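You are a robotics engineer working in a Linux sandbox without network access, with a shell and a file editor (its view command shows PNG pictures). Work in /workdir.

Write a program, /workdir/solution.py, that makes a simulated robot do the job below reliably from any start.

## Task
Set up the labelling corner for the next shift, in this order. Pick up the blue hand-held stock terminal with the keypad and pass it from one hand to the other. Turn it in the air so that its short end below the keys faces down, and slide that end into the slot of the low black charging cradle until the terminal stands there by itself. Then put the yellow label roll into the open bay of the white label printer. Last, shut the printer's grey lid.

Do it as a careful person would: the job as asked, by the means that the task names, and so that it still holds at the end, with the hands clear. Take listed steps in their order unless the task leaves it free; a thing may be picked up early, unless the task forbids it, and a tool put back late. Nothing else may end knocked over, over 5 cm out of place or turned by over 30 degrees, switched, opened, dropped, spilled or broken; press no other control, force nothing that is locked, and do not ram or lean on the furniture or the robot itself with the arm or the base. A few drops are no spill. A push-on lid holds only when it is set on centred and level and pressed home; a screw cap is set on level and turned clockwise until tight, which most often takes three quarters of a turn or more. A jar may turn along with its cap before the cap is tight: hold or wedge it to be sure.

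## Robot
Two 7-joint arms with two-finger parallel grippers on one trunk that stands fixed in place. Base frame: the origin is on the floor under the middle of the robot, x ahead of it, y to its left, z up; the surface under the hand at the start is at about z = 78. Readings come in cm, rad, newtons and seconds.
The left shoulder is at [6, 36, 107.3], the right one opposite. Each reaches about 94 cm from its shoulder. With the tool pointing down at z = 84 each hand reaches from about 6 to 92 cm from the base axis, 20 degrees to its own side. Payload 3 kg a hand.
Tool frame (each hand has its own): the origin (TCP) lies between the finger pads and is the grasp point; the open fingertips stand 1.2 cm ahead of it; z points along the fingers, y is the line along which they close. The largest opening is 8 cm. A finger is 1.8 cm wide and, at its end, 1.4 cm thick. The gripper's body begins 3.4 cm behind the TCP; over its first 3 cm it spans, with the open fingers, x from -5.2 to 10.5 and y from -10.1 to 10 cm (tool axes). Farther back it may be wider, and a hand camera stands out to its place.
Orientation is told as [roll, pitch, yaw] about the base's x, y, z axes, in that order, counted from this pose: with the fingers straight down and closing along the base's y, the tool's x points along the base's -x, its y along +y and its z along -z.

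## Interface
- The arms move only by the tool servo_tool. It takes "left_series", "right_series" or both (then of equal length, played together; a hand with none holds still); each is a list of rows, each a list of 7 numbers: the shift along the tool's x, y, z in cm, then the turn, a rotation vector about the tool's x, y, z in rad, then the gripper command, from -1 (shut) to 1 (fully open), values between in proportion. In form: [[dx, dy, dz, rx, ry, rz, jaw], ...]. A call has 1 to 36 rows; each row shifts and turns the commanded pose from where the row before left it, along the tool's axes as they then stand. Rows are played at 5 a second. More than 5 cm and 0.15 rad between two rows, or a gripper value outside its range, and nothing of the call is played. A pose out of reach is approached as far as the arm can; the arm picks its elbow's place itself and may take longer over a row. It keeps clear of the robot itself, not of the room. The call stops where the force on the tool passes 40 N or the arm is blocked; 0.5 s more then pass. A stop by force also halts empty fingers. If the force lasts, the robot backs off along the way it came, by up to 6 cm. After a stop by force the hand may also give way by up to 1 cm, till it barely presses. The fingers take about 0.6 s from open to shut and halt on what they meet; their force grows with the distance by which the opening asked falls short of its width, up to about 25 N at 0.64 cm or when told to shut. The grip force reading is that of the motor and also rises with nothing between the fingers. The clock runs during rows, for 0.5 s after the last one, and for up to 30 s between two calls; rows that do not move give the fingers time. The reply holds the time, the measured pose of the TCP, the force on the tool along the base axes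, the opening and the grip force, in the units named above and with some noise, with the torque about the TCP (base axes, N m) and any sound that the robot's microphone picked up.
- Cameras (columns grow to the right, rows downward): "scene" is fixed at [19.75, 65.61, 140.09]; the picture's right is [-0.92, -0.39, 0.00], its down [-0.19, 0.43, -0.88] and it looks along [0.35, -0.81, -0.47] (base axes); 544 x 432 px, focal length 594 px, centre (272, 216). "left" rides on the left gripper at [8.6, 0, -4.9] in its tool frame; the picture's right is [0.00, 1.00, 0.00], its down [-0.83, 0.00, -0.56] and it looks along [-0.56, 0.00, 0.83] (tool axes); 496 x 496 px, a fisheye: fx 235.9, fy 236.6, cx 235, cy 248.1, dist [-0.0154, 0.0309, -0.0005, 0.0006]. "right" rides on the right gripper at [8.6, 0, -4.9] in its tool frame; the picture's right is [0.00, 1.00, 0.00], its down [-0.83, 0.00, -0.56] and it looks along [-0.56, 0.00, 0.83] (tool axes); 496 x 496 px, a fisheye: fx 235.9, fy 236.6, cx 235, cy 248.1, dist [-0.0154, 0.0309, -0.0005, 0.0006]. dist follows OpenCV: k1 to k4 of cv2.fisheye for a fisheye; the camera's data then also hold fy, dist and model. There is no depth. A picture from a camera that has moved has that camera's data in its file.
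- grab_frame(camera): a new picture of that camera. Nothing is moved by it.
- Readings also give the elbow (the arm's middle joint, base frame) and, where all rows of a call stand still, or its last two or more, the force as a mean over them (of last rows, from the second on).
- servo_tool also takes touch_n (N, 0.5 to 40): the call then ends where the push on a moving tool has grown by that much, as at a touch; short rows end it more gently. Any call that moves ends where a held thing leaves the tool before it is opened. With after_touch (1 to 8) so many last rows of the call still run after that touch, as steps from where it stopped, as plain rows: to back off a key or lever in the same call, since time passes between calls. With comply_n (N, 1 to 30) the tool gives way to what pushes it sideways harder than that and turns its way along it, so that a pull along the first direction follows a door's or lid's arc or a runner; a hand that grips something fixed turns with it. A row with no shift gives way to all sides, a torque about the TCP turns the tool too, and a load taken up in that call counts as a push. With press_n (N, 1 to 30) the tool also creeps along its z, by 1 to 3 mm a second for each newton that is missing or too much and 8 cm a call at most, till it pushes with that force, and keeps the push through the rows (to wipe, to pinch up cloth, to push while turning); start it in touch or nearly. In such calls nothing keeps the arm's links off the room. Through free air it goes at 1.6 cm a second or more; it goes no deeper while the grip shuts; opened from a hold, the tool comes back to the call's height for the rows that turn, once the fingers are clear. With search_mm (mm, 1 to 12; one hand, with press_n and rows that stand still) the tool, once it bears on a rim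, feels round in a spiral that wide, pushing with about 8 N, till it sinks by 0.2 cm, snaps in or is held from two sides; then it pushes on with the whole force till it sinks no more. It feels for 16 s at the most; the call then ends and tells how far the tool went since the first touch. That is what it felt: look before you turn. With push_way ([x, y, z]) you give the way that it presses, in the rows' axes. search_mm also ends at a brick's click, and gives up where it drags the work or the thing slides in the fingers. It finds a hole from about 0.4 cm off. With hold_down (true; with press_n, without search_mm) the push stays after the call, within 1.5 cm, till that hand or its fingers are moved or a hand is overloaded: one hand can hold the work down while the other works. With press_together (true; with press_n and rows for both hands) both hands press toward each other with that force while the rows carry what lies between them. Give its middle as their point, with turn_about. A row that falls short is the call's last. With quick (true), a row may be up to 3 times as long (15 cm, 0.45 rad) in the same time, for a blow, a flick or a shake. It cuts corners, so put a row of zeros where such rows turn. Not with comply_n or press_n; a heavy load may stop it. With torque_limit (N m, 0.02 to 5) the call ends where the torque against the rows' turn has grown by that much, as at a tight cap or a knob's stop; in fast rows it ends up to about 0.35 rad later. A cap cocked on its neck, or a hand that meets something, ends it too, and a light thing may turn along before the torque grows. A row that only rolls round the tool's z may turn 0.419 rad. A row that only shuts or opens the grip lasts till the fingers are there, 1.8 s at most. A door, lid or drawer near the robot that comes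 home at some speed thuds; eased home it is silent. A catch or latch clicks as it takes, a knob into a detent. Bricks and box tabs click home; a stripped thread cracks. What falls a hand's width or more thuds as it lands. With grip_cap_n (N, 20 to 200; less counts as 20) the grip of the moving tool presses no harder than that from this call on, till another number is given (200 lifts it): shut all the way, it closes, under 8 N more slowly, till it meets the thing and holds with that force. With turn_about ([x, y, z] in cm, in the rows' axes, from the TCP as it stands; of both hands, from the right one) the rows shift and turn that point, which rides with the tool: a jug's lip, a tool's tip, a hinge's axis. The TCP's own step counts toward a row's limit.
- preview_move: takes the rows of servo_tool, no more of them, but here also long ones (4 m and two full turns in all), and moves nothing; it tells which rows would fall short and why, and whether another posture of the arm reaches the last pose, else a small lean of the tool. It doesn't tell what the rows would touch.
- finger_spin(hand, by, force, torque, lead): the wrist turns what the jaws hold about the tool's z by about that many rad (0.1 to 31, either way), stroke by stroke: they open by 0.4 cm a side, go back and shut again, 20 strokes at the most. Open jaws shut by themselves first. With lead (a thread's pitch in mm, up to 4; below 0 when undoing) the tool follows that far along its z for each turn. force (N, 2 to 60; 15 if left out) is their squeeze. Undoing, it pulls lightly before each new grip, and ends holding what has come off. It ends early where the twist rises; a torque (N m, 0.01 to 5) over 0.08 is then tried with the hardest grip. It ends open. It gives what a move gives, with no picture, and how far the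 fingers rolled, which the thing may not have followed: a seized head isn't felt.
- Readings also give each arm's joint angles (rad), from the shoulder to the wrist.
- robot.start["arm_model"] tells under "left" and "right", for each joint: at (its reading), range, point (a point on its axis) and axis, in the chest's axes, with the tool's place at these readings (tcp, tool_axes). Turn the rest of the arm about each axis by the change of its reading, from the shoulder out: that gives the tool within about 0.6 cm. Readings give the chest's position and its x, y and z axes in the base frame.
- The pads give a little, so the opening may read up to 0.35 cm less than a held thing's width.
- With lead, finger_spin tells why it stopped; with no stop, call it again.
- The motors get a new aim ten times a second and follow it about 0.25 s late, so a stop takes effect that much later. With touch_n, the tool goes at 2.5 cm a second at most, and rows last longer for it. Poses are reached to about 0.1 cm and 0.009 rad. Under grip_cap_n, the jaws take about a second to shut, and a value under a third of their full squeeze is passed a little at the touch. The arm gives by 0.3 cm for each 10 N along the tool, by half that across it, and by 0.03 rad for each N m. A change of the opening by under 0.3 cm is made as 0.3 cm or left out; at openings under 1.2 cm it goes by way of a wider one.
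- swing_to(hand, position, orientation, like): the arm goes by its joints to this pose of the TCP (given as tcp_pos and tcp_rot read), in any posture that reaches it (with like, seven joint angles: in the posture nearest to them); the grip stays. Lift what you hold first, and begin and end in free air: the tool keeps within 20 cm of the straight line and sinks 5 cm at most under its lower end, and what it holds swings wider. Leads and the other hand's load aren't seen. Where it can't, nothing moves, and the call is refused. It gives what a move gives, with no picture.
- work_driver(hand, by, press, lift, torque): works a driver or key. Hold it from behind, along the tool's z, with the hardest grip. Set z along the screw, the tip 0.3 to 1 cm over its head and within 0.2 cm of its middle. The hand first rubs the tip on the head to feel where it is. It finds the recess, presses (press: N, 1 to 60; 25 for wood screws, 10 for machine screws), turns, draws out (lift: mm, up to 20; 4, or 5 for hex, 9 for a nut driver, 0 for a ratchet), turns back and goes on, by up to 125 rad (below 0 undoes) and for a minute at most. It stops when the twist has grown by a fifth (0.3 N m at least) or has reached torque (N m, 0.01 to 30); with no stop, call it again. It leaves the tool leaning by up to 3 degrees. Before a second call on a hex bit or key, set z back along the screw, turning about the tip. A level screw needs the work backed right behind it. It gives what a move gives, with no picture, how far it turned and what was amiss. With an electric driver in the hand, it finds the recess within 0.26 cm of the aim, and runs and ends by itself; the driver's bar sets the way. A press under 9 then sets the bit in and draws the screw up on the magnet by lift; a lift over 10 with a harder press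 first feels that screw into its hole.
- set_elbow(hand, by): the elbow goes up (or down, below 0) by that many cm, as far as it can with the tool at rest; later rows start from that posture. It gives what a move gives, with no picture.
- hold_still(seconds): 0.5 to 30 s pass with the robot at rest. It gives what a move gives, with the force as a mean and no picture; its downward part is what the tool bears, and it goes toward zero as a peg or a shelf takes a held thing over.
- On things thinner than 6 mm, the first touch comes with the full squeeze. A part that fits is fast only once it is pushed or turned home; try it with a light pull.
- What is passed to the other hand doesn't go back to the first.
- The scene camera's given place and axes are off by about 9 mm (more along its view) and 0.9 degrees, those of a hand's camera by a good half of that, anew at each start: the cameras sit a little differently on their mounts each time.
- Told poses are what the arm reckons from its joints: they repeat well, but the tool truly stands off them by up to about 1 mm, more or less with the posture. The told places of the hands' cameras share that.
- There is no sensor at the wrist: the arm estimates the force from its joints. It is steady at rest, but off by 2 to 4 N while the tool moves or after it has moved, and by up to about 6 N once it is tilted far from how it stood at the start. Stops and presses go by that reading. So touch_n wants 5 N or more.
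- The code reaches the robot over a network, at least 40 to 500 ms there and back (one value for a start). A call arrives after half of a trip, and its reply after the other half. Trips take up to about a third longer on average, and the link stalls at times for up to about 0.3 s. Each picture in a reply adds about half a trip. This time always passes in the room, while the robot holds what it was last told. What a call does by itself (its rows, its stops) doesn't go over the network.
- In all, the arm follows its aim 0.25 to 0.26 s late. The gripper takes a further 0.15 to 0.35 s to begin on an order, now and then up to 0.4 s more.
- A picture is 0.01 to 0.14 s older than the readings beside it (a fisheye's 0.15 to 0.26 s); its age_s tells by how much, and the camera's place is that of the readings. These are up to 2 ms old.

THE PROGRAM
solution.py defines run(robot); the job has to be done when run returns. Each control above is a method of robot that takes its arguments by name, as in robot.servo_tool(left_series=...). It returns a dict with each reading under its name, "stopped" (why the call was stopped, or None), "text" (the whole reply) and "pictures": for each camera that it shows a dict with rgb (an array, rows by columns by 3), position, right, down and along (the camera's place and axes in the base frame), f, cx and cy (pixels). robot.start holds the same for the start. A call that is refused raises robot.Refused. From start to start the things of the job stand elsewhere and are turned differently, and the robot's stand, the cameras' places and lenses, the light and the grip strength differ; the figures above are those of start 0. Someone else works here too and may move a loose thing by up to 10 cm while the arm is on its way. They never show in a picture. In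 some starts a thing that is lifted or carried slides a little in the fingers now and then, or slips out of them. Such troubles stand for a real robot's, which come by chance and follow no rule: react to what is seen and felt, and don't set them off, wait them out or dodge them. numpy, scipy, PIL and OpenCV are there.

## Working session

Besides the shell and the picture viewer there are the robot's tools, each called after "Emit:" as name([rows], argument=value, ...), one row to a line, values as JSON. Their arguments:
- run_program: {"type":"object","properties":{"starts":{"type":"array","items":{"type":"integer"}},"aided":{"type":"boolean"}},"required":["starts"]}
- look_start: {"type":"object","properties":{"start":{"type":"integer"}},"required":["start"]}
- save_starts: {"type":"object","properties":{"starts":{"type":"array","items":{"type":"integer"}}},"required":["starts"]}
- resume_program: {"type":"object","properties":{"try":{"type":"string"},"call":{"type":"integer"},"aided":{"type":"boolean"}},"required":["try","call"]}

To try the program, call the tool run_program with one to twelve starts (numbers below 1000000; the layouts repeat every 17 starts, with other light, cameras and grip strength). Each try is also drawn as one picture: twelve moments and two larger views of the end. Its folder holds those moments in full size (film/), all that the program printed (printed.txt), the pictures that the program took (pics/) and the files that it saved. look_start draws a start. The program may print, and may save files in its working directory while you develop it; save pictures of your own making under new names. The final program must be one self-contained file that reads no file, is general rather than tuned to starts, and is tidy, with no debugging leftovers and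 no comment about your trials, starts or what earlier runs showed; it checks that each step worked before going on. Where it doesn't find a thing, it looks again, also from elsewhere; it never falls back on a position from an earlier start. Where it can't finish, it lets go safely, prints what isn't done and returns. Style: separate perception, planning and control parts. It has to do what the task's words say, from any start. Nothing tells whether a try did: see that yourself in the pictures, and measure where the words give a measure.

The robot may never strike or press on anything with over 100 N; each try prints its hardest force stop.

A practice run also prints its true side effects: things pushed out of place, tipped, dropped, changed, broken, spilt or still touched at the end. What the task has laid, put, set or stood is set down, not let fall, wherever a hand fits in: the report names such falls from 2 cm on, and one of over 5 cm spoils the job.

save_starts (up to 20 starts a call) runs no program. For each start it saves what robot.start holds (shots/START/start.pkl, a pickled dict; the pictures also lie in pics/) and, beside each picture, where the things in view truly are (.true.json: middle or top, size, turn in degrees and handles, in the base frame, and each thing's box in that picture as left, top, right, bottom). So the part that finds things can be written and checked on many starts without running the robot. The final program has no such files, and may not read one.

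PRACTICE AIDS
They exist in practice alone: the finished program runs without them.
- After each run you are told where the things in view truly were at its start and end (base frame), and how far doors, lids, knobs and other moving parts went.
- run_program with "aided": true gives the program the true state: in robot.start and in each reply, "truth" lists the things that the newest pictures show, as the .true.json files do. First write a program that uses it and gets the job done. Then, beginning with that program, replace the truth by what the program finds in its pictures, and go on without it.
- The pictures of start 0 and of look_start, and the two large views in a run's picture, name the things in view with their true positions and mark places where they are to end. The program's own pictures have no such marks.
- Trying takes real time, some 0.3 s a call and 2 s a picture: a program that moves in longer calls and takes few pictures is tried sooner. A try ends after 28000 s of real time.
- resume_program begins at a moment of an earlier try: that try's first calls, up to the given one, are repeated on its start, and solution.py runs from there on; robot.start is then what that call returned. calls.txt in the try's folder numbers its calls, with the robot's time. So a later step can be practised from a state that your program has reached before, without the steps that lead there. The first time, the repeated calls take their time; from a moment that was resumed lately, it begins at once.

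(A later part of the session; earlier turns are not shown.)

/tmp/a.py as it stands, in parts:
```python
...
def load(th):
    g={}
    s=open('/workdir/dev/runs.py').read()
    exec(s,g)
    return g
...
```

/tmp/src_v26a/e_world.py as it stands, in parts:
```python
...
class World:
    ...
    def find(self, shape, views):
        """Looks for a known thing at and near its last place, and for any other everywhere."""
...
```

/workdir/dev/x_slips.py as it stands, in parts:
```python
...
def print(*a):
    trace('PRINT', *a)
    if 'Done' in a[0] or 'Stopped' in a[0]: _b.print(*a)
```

```bash
cd /workdir; n=$(grep -n 'slipped out' runs/031_start132/trace.txt | tail -1 | cut -d: -f1); tail -n +$((n+1)) runs/031_start132/trace.txt | grep -v 'TRUE\|propped\|flip?\|seed term' | cut -c1-330 | tail -n +8 | head -64; ls runs/031_start132/pics | tail -12
```

```text
#161 t271 play left 9 <53.53 14.04 103.00|0.0 6.0 10.0>  err [ 0.17 -0.04 -0.06] w 7.94 F [-1.2 -1.3 -0.9]  
#164 t274 play left 3 <57.53 22.04 103.00|0.0 6.0 -10.0>  err [ 0.06  0.06 -0.01] w 7.94 F [-1.  -0.5 -2. ]  
#167 t292 play left 3 <52.00 24.00 108.00|0.0 -8.0 -15.0>  err [ 0.04 -0.17 -0.04] w 7.94 F [1.  1.2 0. ]  
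#169 t293 accept? terminal 2 0.95 <55.10 13.01 85.74|-90.4 -90.0 61.2>
#170 t293 preview left <54.66 13.26 90.34|-0.0 -52.0 -29.1> ok
#171 t293 preview left <79.47 19.88 92.08|-0.0 -52.0 0.0> ok
#172 t300 play left 7 <54.67 13.26 100.34|-0.0 -52.0 -29.1>  err [ 0.    0.03 -0.04] w 7.94 F [ 1.6 -0.4  1. ]  
#174 t301 accept? terminal 1 1.00 <55.12 13.00 85.76|-30.7 -90.0 1.3>
#174 t301 accept? label roll 1 1.00 <62.95 -26.52 81.10|-0.0 -0.0 0.0>
#175 t307 play left 10 <54.69 13.24 93.86|-0.0 -52.0 -29.4> {'touch_n': 8.0} err [0.04 0.13 3.84] w 7.94 F [ 2.1 -0.6  0.8]  
#175 t307 PRINT Setback: the left hand fell short of where it should go; trying again.
#176 t307 preview right <40.00 -43.00 112.00|0.0 0.0 20.0> ok
#177 t308 play left 2 <52.01 14.92 100.19|-0.2 -51.6 -29.4>  err [-0.01 -0.04 -0.03] w 7.94 F [-0.3 -1.9  0.2]  
#178 t310 play left 3 <52.00 14.88 109.00|-0.3 -51.5 -29.2>  err [0.01 0.04 0.02] w 7.94 F [ 0.4 -1.7  0.3]  
#179 t310 preview left <44.00 42.00 112.00|0.0 0.0 -20.0> ok
#180 t315 play left 9 <44.00 42.00 112.00|-0.0 0.0 -20.0>  err [ 0.25 -0.15  0.  ] w 7.94 F [-0.7 -1.7 -0.8]  
#181 t317 play left 1 <44.00 42.00 112.00|0.0 0.0 -20.0>  err [-0.09  0.13  0.12] w 7.94 F [ 0.7 -0.9 -1.8]  
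#182 t317 preview left <54.69 13.24 90.36|-0.0 -52.0 -29.4> ok
#183 t317 preview left <79.47 19.88 92.08|-0.0 -52.0 0.0> ok
#184 t322 play left 10 <54.69 13.24 100.36|-0.0 -52.0 -29.4>  err [-0.09  0.05  0.06] w 7.94 F [-0.6 -0.9  1.3]  
#186 t323 accept? terminal 1 1.00 <55.12 13.01 85.76|-161.6 -90.0 132.1>
#186 t323 accept? label roll 1 1.00 <62.98 -26.50 81.10|-0.0 -0.0 0.0>
#187 t328 play left 10 <54.69 13.25 93.86|-0.0 -52.0 -29.5> {'touch_n': 8.0} err [ 0.11 -0.07  3.77] w 7.94 F [-1.  -0.9 -0.4]  
#187 t328 PRINT Setback: the left hand fell short of where it should go; trying again.
#188 t328 preview right <40.00 -43.00 112.00|0.0 0.0 20.0> ok
#189 t330 play left 2 <52.08 14.75 100.11|-0.2 -51.7 -29.6>  err [-0.02 -0.08 -0.  ] w 7.94 F [ 1.4 -0.4  1.3]  
#190 t331 play left 3 <52.06 14.67 109.00|-0.1 -51.6 -29.6>  err [ 0.02  0.03 -0.05] w 7.94 F [ 1.1 -0.3  0.5]  
#191 t331 preview left <44.00 42.00 112.00|0.0 0.0 -20.0> ok
#192 t336 play left 9 <44.00 42.00 112.00|0.0 0.0 -20.0>  err [ 0.2   0.04 -0.02] w 7.94 F [-0.1 -2.9  0.2]  
#193 t338 play left 1 <44.00 42.00 112.00|0.0 0.0 -20.0>  err [-0.03 -0.04  0.05] w 7.94 F [ 0.4 -2.  -0.6]  
#194 t338 preview left <54.69 13.25 90.36|-0.0 -52.0 -29.5> ok
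#195 t338 preview left <79.47 19.88 92.08|-0.0 -52.0 0.0> ok
#196 t342 play left 10 <54.69 13.25 100.36|-0.0 -52.0 -29.5>  err [-0.21  0.06 -0.04] w 7.94 F [ 1.3 -1.5  0.2]  
#197 t343 play left 1 <54.69 13.25 100.36|-0.0 -52.0 -29.5>  err [ 0.03  0.04 -0.07] w 7.94 F [-0.3 -0.8 -0.3]  
#199 t345 accept? terminal 1 1.00 <55.14 13.02 85.75|-157.3 -90.0 127.8>
#199 t345 accept? label roll 1 1.00 <63.02 -26.58 81.10|-0.0 -0.0 0.0>
#200 t347 play left 10 <54.70 13.26 93.85|-0.0 -52.0 -29.4> {'touch_n': 8.0} err [-0.   -0.03  4.4 ] w 7.94 F [ 0.7 -0.9  0.8]  
#200 t347 PRINT Setback: the left hand fell short of where it should go; trying again.
#201 t347 preview right <40.00 -43.00 112.00|0.0 0.0 20.0> ok
#202 t349 play left 2 <51.95 14.77 100.72|-0.3 -51.9 -28.9>  err [-0.02 -0.06 -0.13] w 7.94 F [ 0.4 -2.2  0.6]  
#203 t350 play left 3 <51.93 14.71 109.00|-0.3 -51.9 -28.9>  err [0.03 0.08 0.16] w 7.94 F [ 0.2 -1.   1.9]  
#204 t350 preview left <44.00 42.00 112.00|0.0 0.0 -20.0> ok
#205 t354 play left 9 <44.00 42.00 112.00|0.0 0.0 -20.0>  err [ 0.07 -0.05 -0.08] w 7.94 F [-0.1 -2.1  0.5]  
#206 t354 preview left <54.70 13.26 90.35|-0.0 -52.0 -29.4> ok
#207 t354 preview left <79.47 19.88 92.08|-0.0 -52.0 0.0> ok
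#208 t359 play left 10 <54.70 13.26 100.35|-0.0 -52.0 -29.4>  err [ 0.29  0.11 -0.03] w 7.94 F [ 0.5 -0.2  1.3]  
#209 t360 play left 1 <54.70 13.26 100.35|-0.0 -52.0 -29.4>  err [-0.05  0.02 -0.05] w 7.94 F [-1.5 -0.9 -0.4]  
#211 t361 accept? terminal 1 1.00 <55.11 12.98 85.75|-115.9 -90.0 86.4>
#211 t361 accept? label roll 1 0.98 <62.96 -26.58 81.10|-0.0 0.0 0.0>
#212 t364 play left 10 <54.68 13.23 93.85|-0.0 -52.0 -29.5> {'touch_n': 8.0} err [0.05 0.03 3.77] w 7.94 F [-0.1 -1.4 -0.4]  
#212 t364 PRINT Setback: the left hand fell short of where it should go; trying again.
#213 t364 preview right <40.00 -43.00 112.00|0.0 0.0 20.0> ok
#214 t366 play left 2 <52.01 14.81 100.11|-0.2 -51.5 -29.4>  err [0.04 0.03 0.04] w 7.94 F [ 0.8 -0.4 -1. ]  
#215 t367 play left 3 <52.05 14.84 109.00|-0.2 -51.5 -29.3>  err [-0.07 -0.09 -0.02] w 7.94 F [ 0.2 -2.6  1.5]  
#216 t367 preview left <44.00 42.00 112.00|0.0 0.0 -20.0> ok
#217 t372 play left 9 <44.00 42.00 112.00|0.0 0.0 -20.0>  err [0.05 0.04 0.  ] w 7.94 F [ 0.7 -3.1  0.2]  
#218 t372 preview left <54.68 13.23 90.35|-0.0 -52.0 -29.5> ok
#219 t372 preview left <79.47 19.88 92.08|-0.0 -52.0 0.0> ok
#220 t376 play left 10 <54.68 13.23 100.35|-0.0 -52.0 -29.5>  err [-0.08  0.18 -0.19] w 7.94 F [0.2 0.3 1.3]  
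#221 t377 play left 1 <54.68 13.23 100.35|-0.0 -52.0 -29.5>  err [ 0.12 -0.05 -0.05] w 7.94 F [-0.7  1.2  0.8]  
#223 t378 accept? terminal 1 1.00 <55.14 13.02 85.75|-151.6 -90.0 122.1>
#223 t378 accept? label roll 1 1.00 <62.97 -26.55 81.10|-0.0 -0.0 0.0>
#224 t382 play left 10 <54.71 13.27 93.85|-0.0 -52.0 -29.5> {'touch_n': 8.0} err [ 0.06 -0.05  3.8 ] w 7.94 F [-0.2 -2.   0.7]  
#224 t382 PRINT Stopped because the left hand fell short of where it should go. Not done: docking the terminal, loading the roll, shutting the lid.
203_left.json
203_left.png
208_left.json
208_left.png
221_left.json
221_left.png
235_left.json
235_left.png
248_left.json
248_left.png
261_left.json
261_left.png
```

```bash
cd /workdir; cat src/d_find.py
```

```text
# ======================================================================================
# Perception: finding things on the counter
# ======================================================================================

PALE, BLACK = 0, 3
CELL = 0.5
MAP_X, MAP_Y = np.arange(10.0, 100.0, CELL), np.arange(-55.0, 40.0, CELL)
# The support above which a fit is beyond doubt, and the part of it that makes a fit likely.
SURE = {TERMINAL: 0.78, ROLL: 0.78, PRINTER: 0.72, CRADLE: 0.6}
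LIKELY = 0.85
# How far from its last place a thing is sought that someone may have moved.
FARTHEST_MOVE = 13.0

# A patch of colour that a thing shows from above: its height, its spots (x, y), the paint, and
# whether the spots have that paint or lack it.
Swatch = namedtuple("Swatch", "height spots paint present")
# One way to rest on the counter: the thing's pose at yaw 0, the yaws that differ, and its look.
Rest = namedtuple("Rest", "pose yaws swatches")


def block(x0, x1, y0, y1):
    return np.stack(np.meshgrid(np.arange(x0, x1 + 0.01, CELL), np.arange(y0, y1 + 0.01, CELL)), -1).reshape(-1, 2)


def frame(x, y):
    spots = block(-x, x, -y, y)
    return spots[(np.abs(spots) > [x - 0.3, y - 0.3]).any(1)]


def disc(inner, outer, centres=((0.0, 0.0),)):
    spots = block(-8, 8, -8, 8)
    radius = np.linalg.norm(spots, axis=1)
    return np.concatenate([spots[(radius >= inner) & (radius <= outer)] + centre for centre in centres])


ALL_YAWS = np.radians(np.arange(0.0, 360.0, 7.5))
PRINTER_KEYS = ((-9.5, -4.0), (-9.5, 4.0))
ON_EDGE = [Swatch(7.0, block(-7, 7, -0.5, 0.5), BLUE, True), Swatch(3.5, block(-7, 7, -0.5, 0.5), BLUE, True),
           Swatch(7.0, frame(9.5, 2.5), BLUE, False)]
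ON_END = [Swatch(15.5, block(-0.5, 0.5, -3, 3), BLUE, True), Swatch(15.5, frame(3.0, 5.5), BLUE, False),
          Swatch(7.0, block(-1, 1, -3, 3), PALE, False), Swatch(1.2, block(-1, 1, -3, 3), PALE, False)]
RESTS = {
    TERMINAL: [
        Rest(Pose(1.2 * Z), ALL_YAWS, [Swatch(2.4, block(-7, 1.5, -3, 3), BLUE, True),
                                       Swatch(2.4, block(3, 6, -2, 2), BLUE, False),
                                       Swatch(2.4, block(3, 7, -3, 3), PALE, False),
                                       Swatch(1.2, frame(10, 5.5), BLUE, False)]),
        Rest(Pose(1.2 * Z, turn(np.pi * X)), ALL_YAWS, [Swatch(2.4, block(-7, 7, -3, 3), BLUE, True),
                                                        Swatch(2.4, block(3, 6, -2, 2), BLUE, True),
                                                        Swatch(2.4, block(-6, -3, -2, 2), BLUE, True),
                                                        Swatch(1.2, frame(10, 5.5), BLUE, False)]),
        Rest(Pose(3.5 * Z, turn(np.pi / 2 * X)), ALL_YAWS, ON_EDGE),
        Rest(Pose(3.5 * Z, turn(-np.pi / 2 * X)), ALL_YAWS, ON_EDGE),
        Rest(Pose(7.75 * Z, turn(-np.pi / 2 * Y)), ALL_YAWS[:24], ON_END)],
    ROLL: [
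        Rest(Pose(3.1 * Z), [0.0], [Swatch(0.7, disc(0, 2.8), YELLOW, True), Swatch(6.2, disc(1.7, 2.7), PALE, True),
                                    Swatch(6.2, disc(0, 0.8), PALE, False)]),
        Rest(Pose(3.1 * Z, turn(np.pi / 2 * Y)), ALL_YAWS[:24], [Swatch(5.7, block(-2.5, 2.5, -2, 2), YELLOW, True),
                                                                 Swatch(3.1, disc(5.5, 6), YELLOW, False)])],
    CRADLE: [
        Rest(Pose(), ALL_YAWS, [Swatch(1.8, frame(4.5, 4.5), BLACK, True),
                                Swatch(7.7, block(2, 2.5, -4.5, 4.5), PALE, False),
                                Swatch(1.8, block(-6.5, -5.5, -5, 5), BLACK, False),
                                Swatch(1.8, block(-5, -1, -7, -6), BLACK, False),
                                Swatch(1.8, block(-5, -1, 6, 7), BLACK, False)])],
    PRINTER: [
        Rest(Pose(), ALL_YAWS, [Swatch(9.0, disc(0, 0.5, PRINTER_KEYS), PALE, False),
                                Swatch(9.0, disc(1.4, 1.8, PRINTER_KEYS), PALE, True),
                                Swatch(9.0, block(-10.5, -8.5, -2, 2), PALE, True),
                                Swatch(3.5, block(-16, -13, -3.5, 3.5), PALE, False),
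                                Swatch(3.5, np.r_[block(-16, -13, -6, -5), block(-16, -13, 5, 6)], PALE, True),
                                Swatch(9.0, np.r_[block(-4, 4, -5.5, -5.5), block(-4, 4, 5.5, 5.5)], PALE, True)])]}


def plane(height):
    return np.stack(np.broadcast_arrays(MAP_X[:, None], MAP_Y[None, :], COUNTER_Z + height), -1)


def paint_map(views, height):
    """The paints of a level plane as the views see it; near views count most."""
    points = plane(height)
    total, weights = 0.0, 1e-9
    for view in views:
        paints, shown = view.at(points, view.paints)
        weight = (shown / np.linalg.norm(points - view.pose.p, axis=-1) ** 2)[..., None]
        total, weights = total + weight * paints, weights + weight
    return (total / weights).astype(np.float32)


def likely_poses(rest, maps, level, region):
    """The poses at which the paint maps look most like this rest, each with its score."""
    scores = np.repeat(region[None], len(rest.yaws), 0).astype(np.float32)
    for score, yaw in zip(scores, rest.yaws):
        for swatch in rest.swatches:
            cells = np.round(swatch.spots @ turn(yaw * Z)[:2, :2].T / CELL).astype(int)
            middle = np.abs(cells).max()
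            kernel = np.zeros((2 * middle + 1,) * 2, np.float32)
            np.add.at(kernel, tuple((cells + middle).T), 1 / len(cells))
            share = cv2.filter2D(maps[swatch.height][..., swatch.paint], -1, kernel, borderType=cv2.BORDER_CONSTANT)
            score *= ramp(share if swatch.present else 1 - share, 0.2, 0.95)
    peaks = np.argwhere((scores == ndimage.maximum_filter(scores, 7, mode="wrap")) & (scores > 0.02))
    peaks = peaks[np.argsort(-scores[tuple(peaks.T)])[:6]]
    return [(scores[k, i, j], Pose([MAP_X[i], MAP_Y[j], COUNTER_Z + level], turn(rest.yaws[k] * Z)) @ rest.pose)
            for k, i, j in peaks]


def flattened(shape, pose):
    """The nearest pose in which a loose thing lies flat on the counter."""
    if shape is ROLL and abs(pose.R[2, 2]) < 0.7:
        up, height = unit(Z - pose.R[2, 2] * pose.R[:, 2]), ROLL_RADIUS
    else:
        axis = np.abs(pose.R[2]).argmax()
        up, height = pose.R[:, axis] * np.sign(pose.R[2, axis]), TERMINAL_HALF[axis] if shape is TERMINAL else ROLL_HALF
    return Pose(pose.p, tipping(up, Z) @ pose.R).at_height(COUNTER_Z + height)


def reconsidered(guess):
    """Checks whether a loose thing lies flat or propped up, and which way round the terminal's keys have it."""
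    if guess.shape not in (TERMINAL, ROLL):
        return guess
    fitted, guess = guess, guess.rival(flattened(guess.shape, guess.pose), ON_COUNTER).fitted((0.8, 0.5, 0.3, 0.3))
    if guess.support() < 0.85:
        propped = guess.rival(fitted.pose, PROPPED).fitted()
        trace("propped?", guess.support(), propped.support(), propped.pose)
        if propped.support() > guess.support() + 0.12:
            guess = propped
    if guess.shape is TERMINAL:
        rival = max((guess.rival(guess.pose.flipped(axis), ON_COUNTER).fitted((0.5, 0.3)) for axis in (X, Y, Z)),
                    key=Guess.evidence)
        trace("flip?", guess.evidence(), rival.evidence(), rival.pose)
        if rival.evidence() > guess.evidence() + 12:
            guess = rival
    return guess


def search(shape, views, hiders, region, level=0.0, flat_only=False):
    """The best guess of where in the region the thing rests, `level` above the counter, or None."""
    heights = {swatch.height for rest in RESTS[shape] for swatch in rest.swatches}
    maps = {height: paint_map(views, level + height) for height in heights}
    seeds = [seed for rest in RESTS[shape] for seed in likely_poses(rest, maps, level, region)]
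    best, best_merit = None, 0.0
    for score, pose in sorted(seeds, key=lambda seed: -seed[0]):
        if score ** 0.25 < best_merit:
            break
        guess = Guess(shape, pose, views, Z, ON_COUNTER, hiders).fitted()
        if not flat_only:
            guess = reconsidered(guess)
        share = guess.support()
        trace("seed", shape.name, score, share, guess.pose)
        if share > LIKELY * SURE[shape] and share * score ** 0.25 > best_merit:
            best, best_merit = guess, share * score ** 0.25
    return best


def brass_at_foot(terminal, view):
    """How plainly the view shows the contacts, which cover one half of the end below the keys."""
    across, heights = np.array([-2.4, -1.9, -1.3, -0.8, 0.9, 1.4, 1.9, 2.4]), np.linspace(-1.2, 1.2, 13)
    spots = np.stack(np.broadcast_arrays(-TERMINAL_HALF[0], across[None, :], heights[:, None]), -1)
    values, shown = view.at(terminal @ spots)
    blueness = values[..., BLUE] / (values[..., GREY] + 0.1)
    contrast = (blueness[:, 4:].min(1) - blueness[:, :4].mean(1)) * shown.all(1)
    trace("brass", contrast.max())
    return contrast.max()


def pose_in_hand(shape, views, expected, hiders):
    """Where a held thing is in the frame of the first view's tool.

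    It may have slid between the pads, and one that they only just hold may also hang askew.
    """
    tool, hiders = views[0].tool, hiders + views[0].blinds
    best, best_merit = expected, 0.65 * SURE[shape]
    for angle, z, x in product((0.0, -0.2, 0.2, -0.45, 0.45, -0.8, 0.8), (0, 1.5, 3, -1.5), (0, 1.5, -1.5, 3, -3)):
        start = tool.nudged([x, 0, z, 0, angle, 0]) @ expected
        guess = Guess(shape, start, views, tool.R[:, 1], IN_FINGERS, hiders).fitted((1.0, 0.6, 0.4, 0.3, 0.2))
        found, support = tool.inverse() @ guess.pose, guess.support()
        spin = rotvec_of(found.R @ expected.R.T)[1]
        flush = Pose([found.p[0], expected.p[1], found.p[2]], turn(spin * Y) @ expected.R)
        if len(views) == 1 or support < 0.9 or found.near(flush, 0.2, 0.02):
            found = flush
        merit = support - (0.0 if found.near(expected, 0.7, 0.1) else 0.12)
        if merit > best_merit:
            best, best_merit = found, merit
        if merit > SURE[shape]:
            break
    trace("in hand", shape.name, len(views), best_merit, expected.twist_to(best))
    return best
```

```bash
cd /workdir; cat dev/shim.py; sed -n '170,176p' runs/031_start132/calls.txt | cut -c1-400; sed -n 1,60p src/a_head.py
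```

```text
# ---- development shim ----
import pickle as _pickle, traceback as _tb, builtins as _b
np.set_printoptions(precision=2, suppress=True, linewidth=250)
_LOG = []; _CALLS = [0]; _T = [0.0]
def _fmt(x):
    if isinstance(x, Pose):
        e = Rotation.from_matrix(x.R).as_euler('xyz', degrees=True) if x.R[2, 2] > 0.2 or abs(x.R[2, 0]) > 0.95 else Rotation.from_matrix(x.R @ TOOL_DOWN).as_euler('xyz', degrees=True)
        return '<%.2f %.2f %.2f|%.1f %.1f %.1f>' % (*x.p, *e)
    if isinstance(x, (float, np.floating)): return '%.2f' % x
    if isinstance(x, tuple): return '(' + ' '.join(map(_fmt, x)) + ')'
    if isinstance(x, np.ndarray) and x.size > 100: return '[..]'
    return str(x)
def trace(*a):
    if a[0] == 'play':
        _, s, n, goal, opt, r = a
        a = ('play', s, n, goal, opt or '', 'err', np.array(r[s + '_tcp_pos']) - goal.p, 'w', r[s + '_grip_width'], 'F', np.array(r[s + '_force']), (r['stopped'] or '')[:75], r.get('heard') or '')
    if a[0] == 'preview': a = (*a[:3], 'ok' if 'fall short' not in a[3] else a[3].replace('\n', ' ')[:260])
    if a[0] == 'clutter': np.save('clutter.npy', a[1].astype(np.uint8))
    with open('trace.txt', 'a') as f: _b.print('#%d t%.0f' % (_CALLS[0], _T[0]), *map(_fmt, a), file=f)
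def print(*a):
    _b.print(*a); trace('PRINT', *a)
class _Spy:
    def __init__(s, robot):
        s._r = robot; s.start = robot.start; s.Refused = robot.Refused
        if 'left' not in (s.start.get('pictures') or {}) or 'right' not in s.start['pictures']:
            s.start = robot.hold_still(seconds=0.5)
            s.start['pictures'] = {c: robot.grab_frame(camera=c)['pictures'][c] for c in HANDS}
        _LOG.append(('start', {}, s.start))
    def __getattr__(s, name):
        def call(**kw):
            try: r = getattr(s._r, name)(**kw)
            except s._r.Refused as e:
                _LOG.append((name, kw, str(e))); trace('REFUSED', name, str(e)[:300]); raise
            _CALLS[0] += 1; _T[0] = r.get('t', _T[0]); _LOG.append((name, kw, r))
            for t in r.get('truth') or []:
                if t['name'] in ('stock terminal', 'label roll'): trace('   TRUE', t['name'], t['centre'], t['yaw'], t['tilt'])
            return r
        return call
_run = run
def run(robot):
    try: _run(_Spy(robot))
    except Exception: trace(_tb.format_exc()); raise
    finally: _pickle.dump(_LOG, open('calls.pkl', 'wb'))
170 296.5 s preview_move
171 296.8 s preview_move
172 299.5 s servo_tool
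173 300.8 s hold_still
174 301.1 s grab_frame
175 307.0 s servo_tool
176 307.3 s preview_move
"""Sets up the labelling corner: docks the stock terminal, loads the label roll, shuts the lid.

The file has four parts: geometry, perception (what is where), planning (where the hands
should go) and control (moving, feeling and checking). Lengths are in cm, angles in rad.
"""
from collections import namedtuple
from contextlib import suppress
from copy import copy
from itertools import chain, product

import cv2
import numpy as np
from scipy import ndimage
from scipy.linalg import block_diag
from scipy.spatial.transform import Rotation

HANDS = ("left", "right")
COUNTER_Z = 78.0

# Terminal frame: x towards the screen end, y across, z out of the keypad, origin in the middle.
TERMINAL_HALF = np.array([7.75, 3.5, 1.2])
KEYPAD = (-5.3, 2.9)
# Roll frame: z along the core, origin in the middle.
ROLL_RADIUS = 3.1
ROLL_HALF = 3.1
# Cradle frame: origin on the counter under the slot, x towards the tall back wall.
SLOT_FLOOR = 1.8
SLOT_MOUTH = 5.3
CRADLE_TOP = 7.7
# Printer frame: origin on the counter under the bay, x towards the hinge.
BAY_HALF = 4.85
BAY_FLOOR = 1.4
BAY_RIM = 9.0
TRAY_TOP = 3.5
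HINGE = np.array([5.55, 0.0, 9.4])
LID_LENGTH = 11.6
LID_OPEN = np.radians(100)
# Tool frame.
FINGERTIP = 1.25
FULL_OPENING = 8.0
# The arms: the wrist lies behind the tool and beside its axis, within a span from the shoulder.
SHOULDERS = {"left": np.array([6.0, 36.0, 107.3]), "right": np.array([6.0, -36.0, 107.3])}
WRIST_BEHIND, WRIST_BESIDE = 20.7, 8.8
ARM_FOLDED, ARM_STRETCHED = 18.3, 71.9


# ======================================================================================
# Geometry
# ======================================================================================

X, Y, Z = np.eye(3)
TOOL_DOWN = np.diag([-1.0, 1.0, -1.0])


def unit(v):
    return v / np.maximum(np.linalg.norm(v, axis=-1, keepdims=True), 1e-9)


def dot(a, b):
    return (a * b).sum(-1)
```

```bash
cd /workdir; cat > /tmp/c.py <<'E'
import pickle,numpy as np
L=pickle.load(open('runs/031_start132/calls.pkl','rb'))
for i in (170,172,175,184,187):
    n,kw,r=L[i]; print(i,n); print(r['text'][:900]); print()
m=L[0][2]['arm_model']['left']
for j in m['joints'] if isinstance(m,dict) and 'joints' in m else m: print(j)
E
python /tmp/c.py
```

```text
170 preview_move
every row is in reach

172 servo_tool
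t: 299.5
left_tcp_pos: [54.67, 13.29, 100.3]
left_tcp_rot: [0.002, -0.91, -0.508]
left_force: [1.6, -0.4, 1.0]
left_ft_torque: [-0.17, 0.28, 0.2]
left_grip_width: 7.94
left_grasp_force: 0.1
left_joint angles: [1.471, 0.147, -1.185, 2.67, -0.492, -0.56, 0.401]
left_elbow: [14.41, 29.11, 138.1]
right_tcp_pos: [39.97, -43.01, 111.97]
right_tcp_rot: [-0.003, 0.0, 0.351]
right_force: [-1.0, -1.5, 0.3]
right_ft_torque: [0.05, -0.15, 0.04]
right_grip_width: 8.0
right_grasp_force: 0.1
right_joint angles: [0.553, -0.834, -0.604, 2.543, -0.449, 1.356, -0.131]
right_elbow: [-7.61, -49.89, 133.59]
left joints allow a turn about the tool's z of: [4.014, -1.745]
chest position: [0.0, -0.01, 107.28]
chest axes: [[1.0, 0.0, -0.0001], [0.0, 1.0, 0.0001], [0.0001, -0.0001, 1.0]]

175 servo_tool
t: 307.0
left_tcp_pos: [54.73, 13.37, 97.7]
left_tcp_rot: [-0.004, -0.9, -0.513]
left_force: [2.1, -0.6, 0.8]
left_ft_torque: [-0.13, 0.12, 0.1]
left_grip_width: 7.94
left_grasp_force: 0.0
left_joint angles: [-0.403, 0.185, 0.824, 2.697, 0.002, -0.572, -0.171]
left_elbow: [18.81, 34.91, 137.3]
left hand out of reach, approached as far as the arm can: row 6 (row 6: joint 6 at its end (1 is at the shoulder); short by 0.9 cm and 0.017 rad)
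right_tcp_pos: [39.97, -43.0, 111.98]
right_tcp_rot: [-0.003, 0.0, 0.351]
right_force: [-1.7, -0.8, 0.4]
right_ft_torque: [-0.07, -0.22, 0.16]
right_grip_width: 8.0
right_grasp_force: 0.2
right_joint angles: [0.553, -0.834, -0.604, 2.543, -0.449, 1.356, -0.131]
right_elbow: [-7.61, -49.89, 133.59]
left joints allow a turn about the tool's z of: [3.665, -2.269]
chest position: [0.0, -0.01, 107.28]
chest axes: [[1.0, 0.0, -0.0001], [0.0, 1.0, 0.0001], [0.00

184 servo_tool
t: 322.1
left_tcp_pos: [54.6, 13.29, 100.42]
left_tcp_rot: [0.004, -0.909, -0.513]
left_force: [-0.6, -0.9, 1.3]
left_ft_torque: [0.01, 0.0, 0.19]
left_grip_width: 7.94
left_grasp_force: 0.1
left_joint angles: [0.923, 0.058, -0.586, 2.691, -0.314, -0.525, 0.19]
left_elbow: [14.89, 31.8, 138.39]
right_tcp_pos: [39.96, -42.99, 111.98]
right_tcp_rot: [-0.003, 0.0, 0.351]
right_force: [-0.5, -0.7, -0.8]
right_ft_torque: [-0.02, -0.07, -0.02]
right_grip_width: 8.0
right_grasp_force: 0.1
right_joint angles: [0.552, -0.834, -0.604, 2.543, -0.449, 1.356, -0.131]
right_elbow: [-7.61, -49.89, 133.59]
left joints allow a turn about the tool's z of: [4.014, -1.92]
chest position: [-0.01, -0.01, 107.28]
chest axes: [[1.0, 0.0, 0.0], [0.0, 1.0, 0.0], [0.0, 0.0, 1.0]]

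187 servo_tool
t: 328.1
left_tcp_pos: [54.8, 13.18, 97.63]
left_tcp_rot: [-0.004, -0.902, -0.517]
left_force: [-1.0, -0.9, -0.4]
left_ft_torque: [-0.14, -0.12, 0.24]
left_grip_width: 7.94
left_grasp_force: 0.1
left_joint angles: [-0.407, 0.194, 0.834, 2.691, 0.016, -0.576, -0.188]
left_elbow: [19.0, 35.0, 137.2]
left hand out of reach, approached as far as the arm can: row 6 (row 6: joint 6 at its end (1 is at the shoulder); short by 0.9 cm and 0.017 rad)
right_tcp_pos: [39.95, -42.99, 111.99]
right_tcp_rot: [-0.003, 0.0, 0.351]
right_force: [-0.8, -0.2, -0.5]
right_ft_torque: [-0.07, -0.1, 0.1]
right_grip_width: 8.0
right_grasp_force: 0.1
right_joint angles: [0.552, -0.834, -0.604, 2.543, -0.449, 1.356, -0.131]
right_elbow: [-7.61, -49.89, 133.59]
left joints allow a turn about the tool's z of: [3.665, -2.269]
chest position: [-0.01, 0.0, 107.28]
chest axes: [[1.0, 0.0, 0.0], [0.0, 1.0, 0.0], [0.0, 0.

at
range
point
axis
slides
tcp
tool_axes
```

View /workdir/runs/031_start132/film.png

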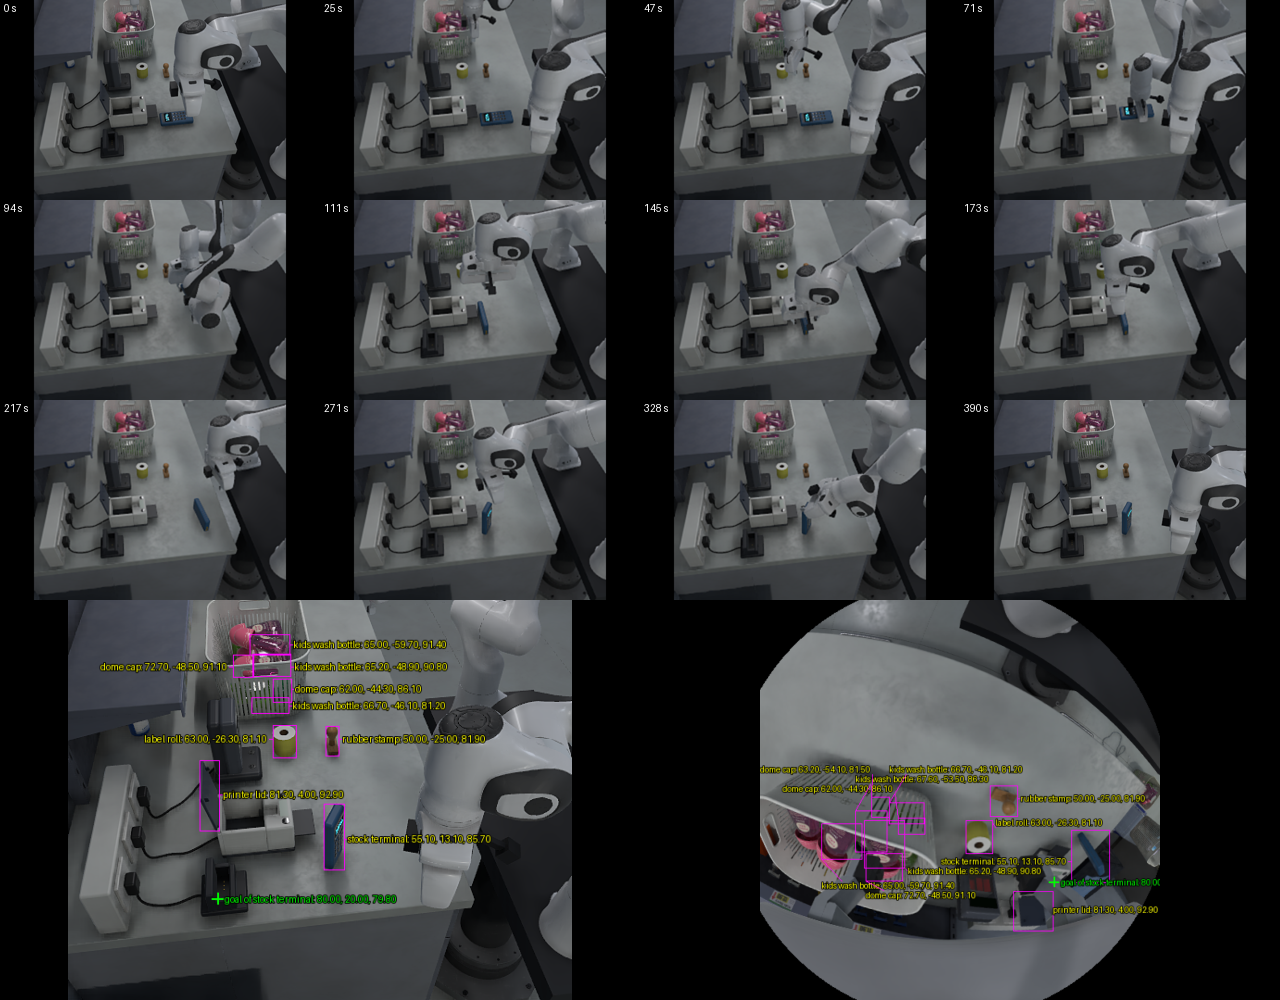

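```bash
cd /workdir; cat > /tmp/short.py <<'E'
import pickle,numpy as np,glob,re,sys
for f in sorted(glob.glob('runs/*/calls.pkl')):
    if not re.match(sys.argv[1],f.split('/')[1]): continue
    try: L=pickle.load(open(f,'rb'))
    except Exception as e: continue
    for i,(n,kw,r) in enumerate(L):
        if n=='servo_tool' and isinstance(r,dict) and 'out of reach' in r['text']:
            s='left' if 'left_series' in kw else 'right'
            l=[x for x in r['text'].split('\n') if 'out of reach' in x][0]
            print(f.split('/')[1],i,s,r[s+'_tcp_pos'],np.degrees(r[s+'_tcp_rot']).round(),np.round(r[s+'_joint angles'],1),l[l.find('(row'):][:130])
E
python /tmp/short.py '03[01]_'; python /tmp/short.py '0[012]' | wc -l;  python /tmp/short.py '02' | cut -c1-250 | tail -30
python - <<'E'
import pickle
L=pickle.load(open('/workdir/runs/031_start132/calls.pkl','rb'))
m=L[0][2]['arm_model']['left']
for k in m: print(k,m[k])
E
```

```text
031_start122 175 left [49.73, 10.9, 93.95] [  1. -70.  -0.] [ 2.2  1.3 -1.4  2.8 -0.  -0.6  1.5] (row 3: joint 6 at its end (1 is at the shoulder); short by 0.5 cm and 0.0 rad)
031_start122 228 left [49.91, 10.8, 93.93] [  0. -70.  -0.] [ 2.1  1.3 -1.3  2.8 -0.  -0.6  1.5] (row 3: joint 6 at its end (1 is at the shoulder); short by 0.7 cm and 0.0 rad)
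031_start132 175 left [54.73, 13.37, 97.7] [ -0. -52. -29.] [-0.4  0.2  0.8  2.7  0.  -0.6 -0.2] (row 6: joint 6 at its end (1 is at the shoulder); short by 0.9 cm and 0.017 rad)
031_start132 187 left [54.8, 13.18, 97.63] [ -0. -52. -30.] [-0.4  0.2  0.8  2.7  0.  -0.6 -0.2] (row 6: joint 6 at its end (1 is at the shoulder); short by 0.9 cm and 0.017 rad)
031_start132 200 left [54.7, 13.23, 98.25] [ -0. -52. -29.] [ 0.1  0.1  0.3  2.7 -0.2 -0.6  0. ] (row 5: joint 6 at its end (1 is at the shoulder); short by 0.7 cm and 0.0 rad)
031_start132 212 left [54.73, 13.26, 97.62] [ -0. -52. -29.] [-0.4  0.2  0.8  2.7 -0.  -0.6 -0.2] (row 6: joint 6 at its end (1 is at the shoulder); short by 0.9 cm and 0.017 rad)
031_start132 224 left [54.77, 13.22, 97.65] [  0. -51. -30.] [-0.3  0.2  0.8  2.7 -0.  -0.6 -0.2] (row 6: joint 6 at its end (1 is at the shoulder); short by 0.9 cm and 0.017 rad)
48
023_start79 181 left [39.62, -13.39, 102.65] [-1.  6. 10.] [-0.   0.4  1.   1.9 -0.3  1.1  1.3] (row 12: the arm would meet the other arm; short by 0.8 cm and 0.017 rad)
023_start79 182 left [39.63, -13.37, 102.65] [-1.  6. 10.] [-0.   0.4  1.   1.9 -0.3  1.1  1.3] (row 1: the arm would meet the other arm; short by 1.2 cm and 0.017 rad)
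023_start79 184 left [39.58, -13.22, 103.27] [ 0.  6. 10.] [ 0.   0.4  1.   1.9 -0.2  1.1  1.3] (row 1: the arm would meet the other arm; short by 2.3 cm and 0.0 rad)
023_start79 192 left [39.72, -13.51, 102.96] [-1.  6. 10.] [-0.   0.4  1.1  1.9 -0.3  1.1  1.3] (row 12: the arm would meet the other arm; short by 0.7 cm and 0.0 rad)
023_start79 193 left [39.76, -13.55, 102.93] [-2.  6. 10.] [-0.   0.4  1.1  1.9 -0.3  1.1  1.3] (row 1: the arm would meet the other arm; short by 1.1 cm and 0.017 rad)
023_start79 195 left [39.63, -13.4, 103.57] [-0.  6. 10.] [-0.   0.4  1.1  1.9 -0.3  1.1  1.3] (row 1: the arm would meet the other arm; short by 2.0 cm and 0.0 rad)
023_start79 203 left [39.81, -13.49, 102.88] [-1.  6. 10.] [-0.   0.4  1.1  1.9 -0.3  1.1  1.3] (row 12: the arm would meet the other arm; short by 0.9 cm and 0.017 rad)
023_start79 204 left [39.8, -13.48, 102.89] [-1.  6. 10.] [-0.   0.4  1.1  1.9 -0.3  1.1  1.3] (row 1: the arm would meet the other arm; short by 1.2 cm and 0.017 rad)
023_start79 206 left [39.77, -13.27, 103.84] [ 1.  6. 10.] [-0.   0.4  1.1  1.9 -0.3  1.2  1.3] (row 1: the arm would meet the other arm; short by 1.5 cm and 0.0 rad)
023_start79 214 left [39.71, -13.59, 103.07] [-2.  6. 10.] [-0.1  0.4  1.1  1.9 -0.3  1.1  1.3] (row 12: the arm would meet the other arm; short by 0.7 cm and 0.0 rad)
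023_start79 215 left [39.72, -13.58, 103.05] [-2.  6. 10.] [-0.1  0.4  1.1  1.9 -0.3  1.1  1.3] (row 1: the arm would meet the other arm; short by 1.0 cm and 0.035 rad)
023_start79 217 left [39.68, -13.44, 103.7] [-0.  6. 10.] [-0.1  0.4  1.1  1.9 -0.3  1.1  1.3] (row 1: the arm would meet the other arm; short by 1.9 cm and 0.0 rad)
023_start79 225 left [39.66, -13.52, 102.86] [-1.  6. 10.] [-0.1  0.4  1.1  1.9 -0.3  1.1  1.4] (row 12: the arm would meet the other arm; short by 0.7 cm and 0.0 rad)
023_start79 226 left [39.66, -13.51, 102.84] [-1.  6. 10.] [-0.1  0.4  1.1  1.9 -0.3  1.1  1.4] (row 1: the arm would meet the other arm; short by 1.1 cm and 0.017 rad)
023_start79 228 left [39.64, -13.34, 103.4] [-0.  6. 10.] [-0.1  0.4  1.1  1.9 -0.3  1.1  1.4] (row 1: the arm would meet the other arm; short by 2.2 cm and 0.0 rad)
023_start79 236 left [39.55, -13.42, 102.79] [-1.  6. 10.] [-0.1  0.4  1.1  1.9 -0.3  1.1  1.4] (row 12: the arm would meet the other arm; short by 0.8 cm and 0.017 rad)
023_start79 237 left [39.6, -13.41, 102.79] [-1.  6. 10.] [-0.1  0.4  1.1  1.9 -0.3  1.1  1.4] (row 1: the arm would meet the other arm; short by 1.1 cm and 0.017 rad)
023_start79 239 left [39.58, -13.27, 103.39] [-0.  6. 10.] [-0.1  0.4  1.1  1.9 -0.3  1.1  1.4] (row 1: the arm would meet the other arm; short by 2.1 cm and 0.0 rad)
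at [0.0459, -0.30927, 0.08709, 2.22599, 0.02705, 1.22348, 0.11729]
range [[-2.86234, 2.86234], [-1.72788, 1.72788], [-2.86234, 2.86234], [0.10472, 3.03687], [-2.86234, 2.86234], [-0.57596, 3.12414], [-3.64774, 2.07694]]
point [[6.0, 36.0, 0.0], [6.0, 36.0, 0.0], [-3.61, 36.44, 30.1], [4.18, 35.36, 32.6], [42.79, 30.5, 27.31], [42.79, 30.5, 27.31], [51.54, 29.46, 16.61]]
axis [[0.0, 0.0, -1.0], [0.0458, 0.9989, 0.0], [0.3041, -0.014, -0.9525], [0.1285, 0.9914, 0.0265], [-0.9338, 0.1119, 0.3399], [0.1194, 0.9929, 0.001], [-0.0007, -0.0009, 1.0]]
slides [False, False, False, False, False, False, False]
tcp [51.54, 29.47, 6.61]
tool_axes [[-1.0, 0.0024, -0.0007], [0.0024, 1.0, 0.0009], [0.0007, 0.0009, -1.0]]
```

```bash
cd /workdir; cat /tmp/ed.py; sed -n 60,130p src/a_head.py; cat dev/mc.py | head -70
```

```text
def sub(p, old, new):
    s=open(p).read(); assert s.count(old)==1, (p, s.count(old), old); open(p,'w').write(s.replace(old,new))
def span(p, a, b, new):
    s=open(p).read(); i=s.index(a); j=s.index(b,i) if b else len(s); open(p,'w').write(s[:i]+new+s[j:])
    return (a * b).sum(-1)


def turn(rotvec):
    return Rotation.from_rotvec(rotvec).as_matrix()


def rotvec_of(matrix):
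    return Rotation.from_matrix(matrix).as_rotvec()


def tipping(start, end):
    """The smallest turn that brings one direction onto another."""
    return turn(unit(np.cross(start, end)) * np.arccos(np.clip(start @ end, -1.0, 1.0)))


def heading(direction):
    return float(np.arctan2(direction[1], direction[0]))


def wrapped(angle, lowest=-np.pi):
    return (angle - lowest) % (2 * np.pi) + lowest


def tool_axes(yaw=0.0, pitch=0.0, roll=0.0):
    """The tool's axes for an orientation as the robot tells it."""
    return Rotation.from_euler("xyz", [roll, pitch, yaw]).as_matrix() @ TOOL_DOWN


class Pose:
    """A place p and axes R (as columns). `a @ b` chains poses, `a @ points` maps points."""

    def __init__(self, p=(0.0, 0.0, 0.0), R=None):
        self.p = np.array(p, float)
        self.R = np.eye(3) if R is None else np.array(R, float)

    def __matmul__(self, other):
        if isinstance(other, Pose):
            return Pose(self.p + self.R @ other.p, self.R @ other.R)
        return np.asarray(other, float) @ self.R.T + self.p

    def inverse(self):
        return Pose(-self.R.T @ self.p, self.R.T)

    def shifted(self, step):
        return Pose(self.p + step, self.R)

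    def at_height(self, z):
        return Pose([self.p[0], self.p[1], z], self.R)

    def nudged(self, twist):
        """Moved by a shift and a rotation vector, both in the pose's own axes."""
        return self @ Pose(twist[:3], turn(twist[3:]))

    def twist_to(self, other):
        relative = self.inverse() @ other
        return np.r_[relative.p, rotvec_of(relative.R)]

    def flipped(self, axis):
        """Turned half round one of its own axes."""
        return self @ Pose(R=turn(np.pi * axis))

    def near(self, other, shift, angle):
        twist = self.twist_to(other)
        return np.linalg.norm(twist[:3]) <= shift and np.linalg.norm(twist[3:]) <= angle

    @property
    def yaw(self):
        return heading(self.R[:, 0])


exec(open('/workdir/dev/runs.py').read())
from multiprocessing import Pool
import time
W=pickle.load(open('/tmp/worlds.pkl','rb'))
def world(k):
    w=World(); names={s.name:s for s in THINGS}
    w.poses={names[n]:Pose(*p) for n,p in W[k][0].items()}; w.room=W[k][1]; return w
def suits(w,side,held):
    if side=='right': return bool(meetings(w,held))
    return any(room_to_dock(w,s,held) for s in SEATS)
def direct(w,side):
    grips=PASSING_GRIPS if side=='right' else DOCKING_GRIPS
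    for g in ranked_grips(w,side,TERMINAL,grips)[:20]:
        if suits(w,side,g.tool.inverse()): return g
def trial(a):
    k,seed=a; rng=np.random.default_rng(seed*17+k); w=world(k); side=('right','left')[seed%2]
    off=w.poses[TERMINAL].p-[44.75,3,79.2]
    while True:
        r=rng.choice(5,p=[.45,.3,.1,.1,.05])
        x,y=(rng.uniform(36,52),rng.uniform(-10,10)) if side=='right' else (rng.uniform(36,66),rng.uniform(-8,18))
        pose=Pose([x+off[0],y+off[1],COUNTER_Z],turn(rng.uniform(0,6.28)*Z))@RESTS[TERMINAL][r].pose
        if (w.gaps(pose@body_points(TERMINAL),[TERMINAL])[1:]>0.1).all(): break
    w.poses[TERMINAL]=pose; grips=PASSING_GRIPS if side=='right' else DOCKING_GRIPS
    info=f'L{k} {side} rest{r} {_fmt(pose)}'
    for n in range(3):
        if direct(w,side): return n,info
        gs=ranked_grips(w,side,TERMINAL,ANY_GRIPS)
        if not gs: return 'nogrip',info
        held=gs[0].tool.inverse(); aw=w.poses[TERMINAL]; w.lose(TERMINAL)
        if suits(w,side,held): return n,info
        t=time.time()
        places=laying_places(w,side,TERMINAL,held)[:40]
        for i,l in enumerate(places):
            if not l.near(aw,3,.3) and ranked_grips(w.supposing(TERMINAL,l),side,TERMINAL,grips): break
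        else: l=places[0]; i='none'
        info+=f' -> #{i} {_fmt(l)} ({time.time()-t:.0f}s)'
        w.poses[TERMINAL]=l
    return 'loop',info
if __name__=='__main__':
    N=int(sys.argv[1]); Ls=[int(x) for x in sys.argv[2:]] or range(17)
    with Pool(2) as p: out=p.map(trial,[(k,s) for k in Ls for s in range(N)],chunksize=2)
    from collections import Counter
    print(Counter(o[0] for o in out))
    for o in out:
        if o[0] not in (0,1) or '#none' in o[1]: print(*o)
    print([o[1][-60:] for o in out if o[0]==1][:6])
```

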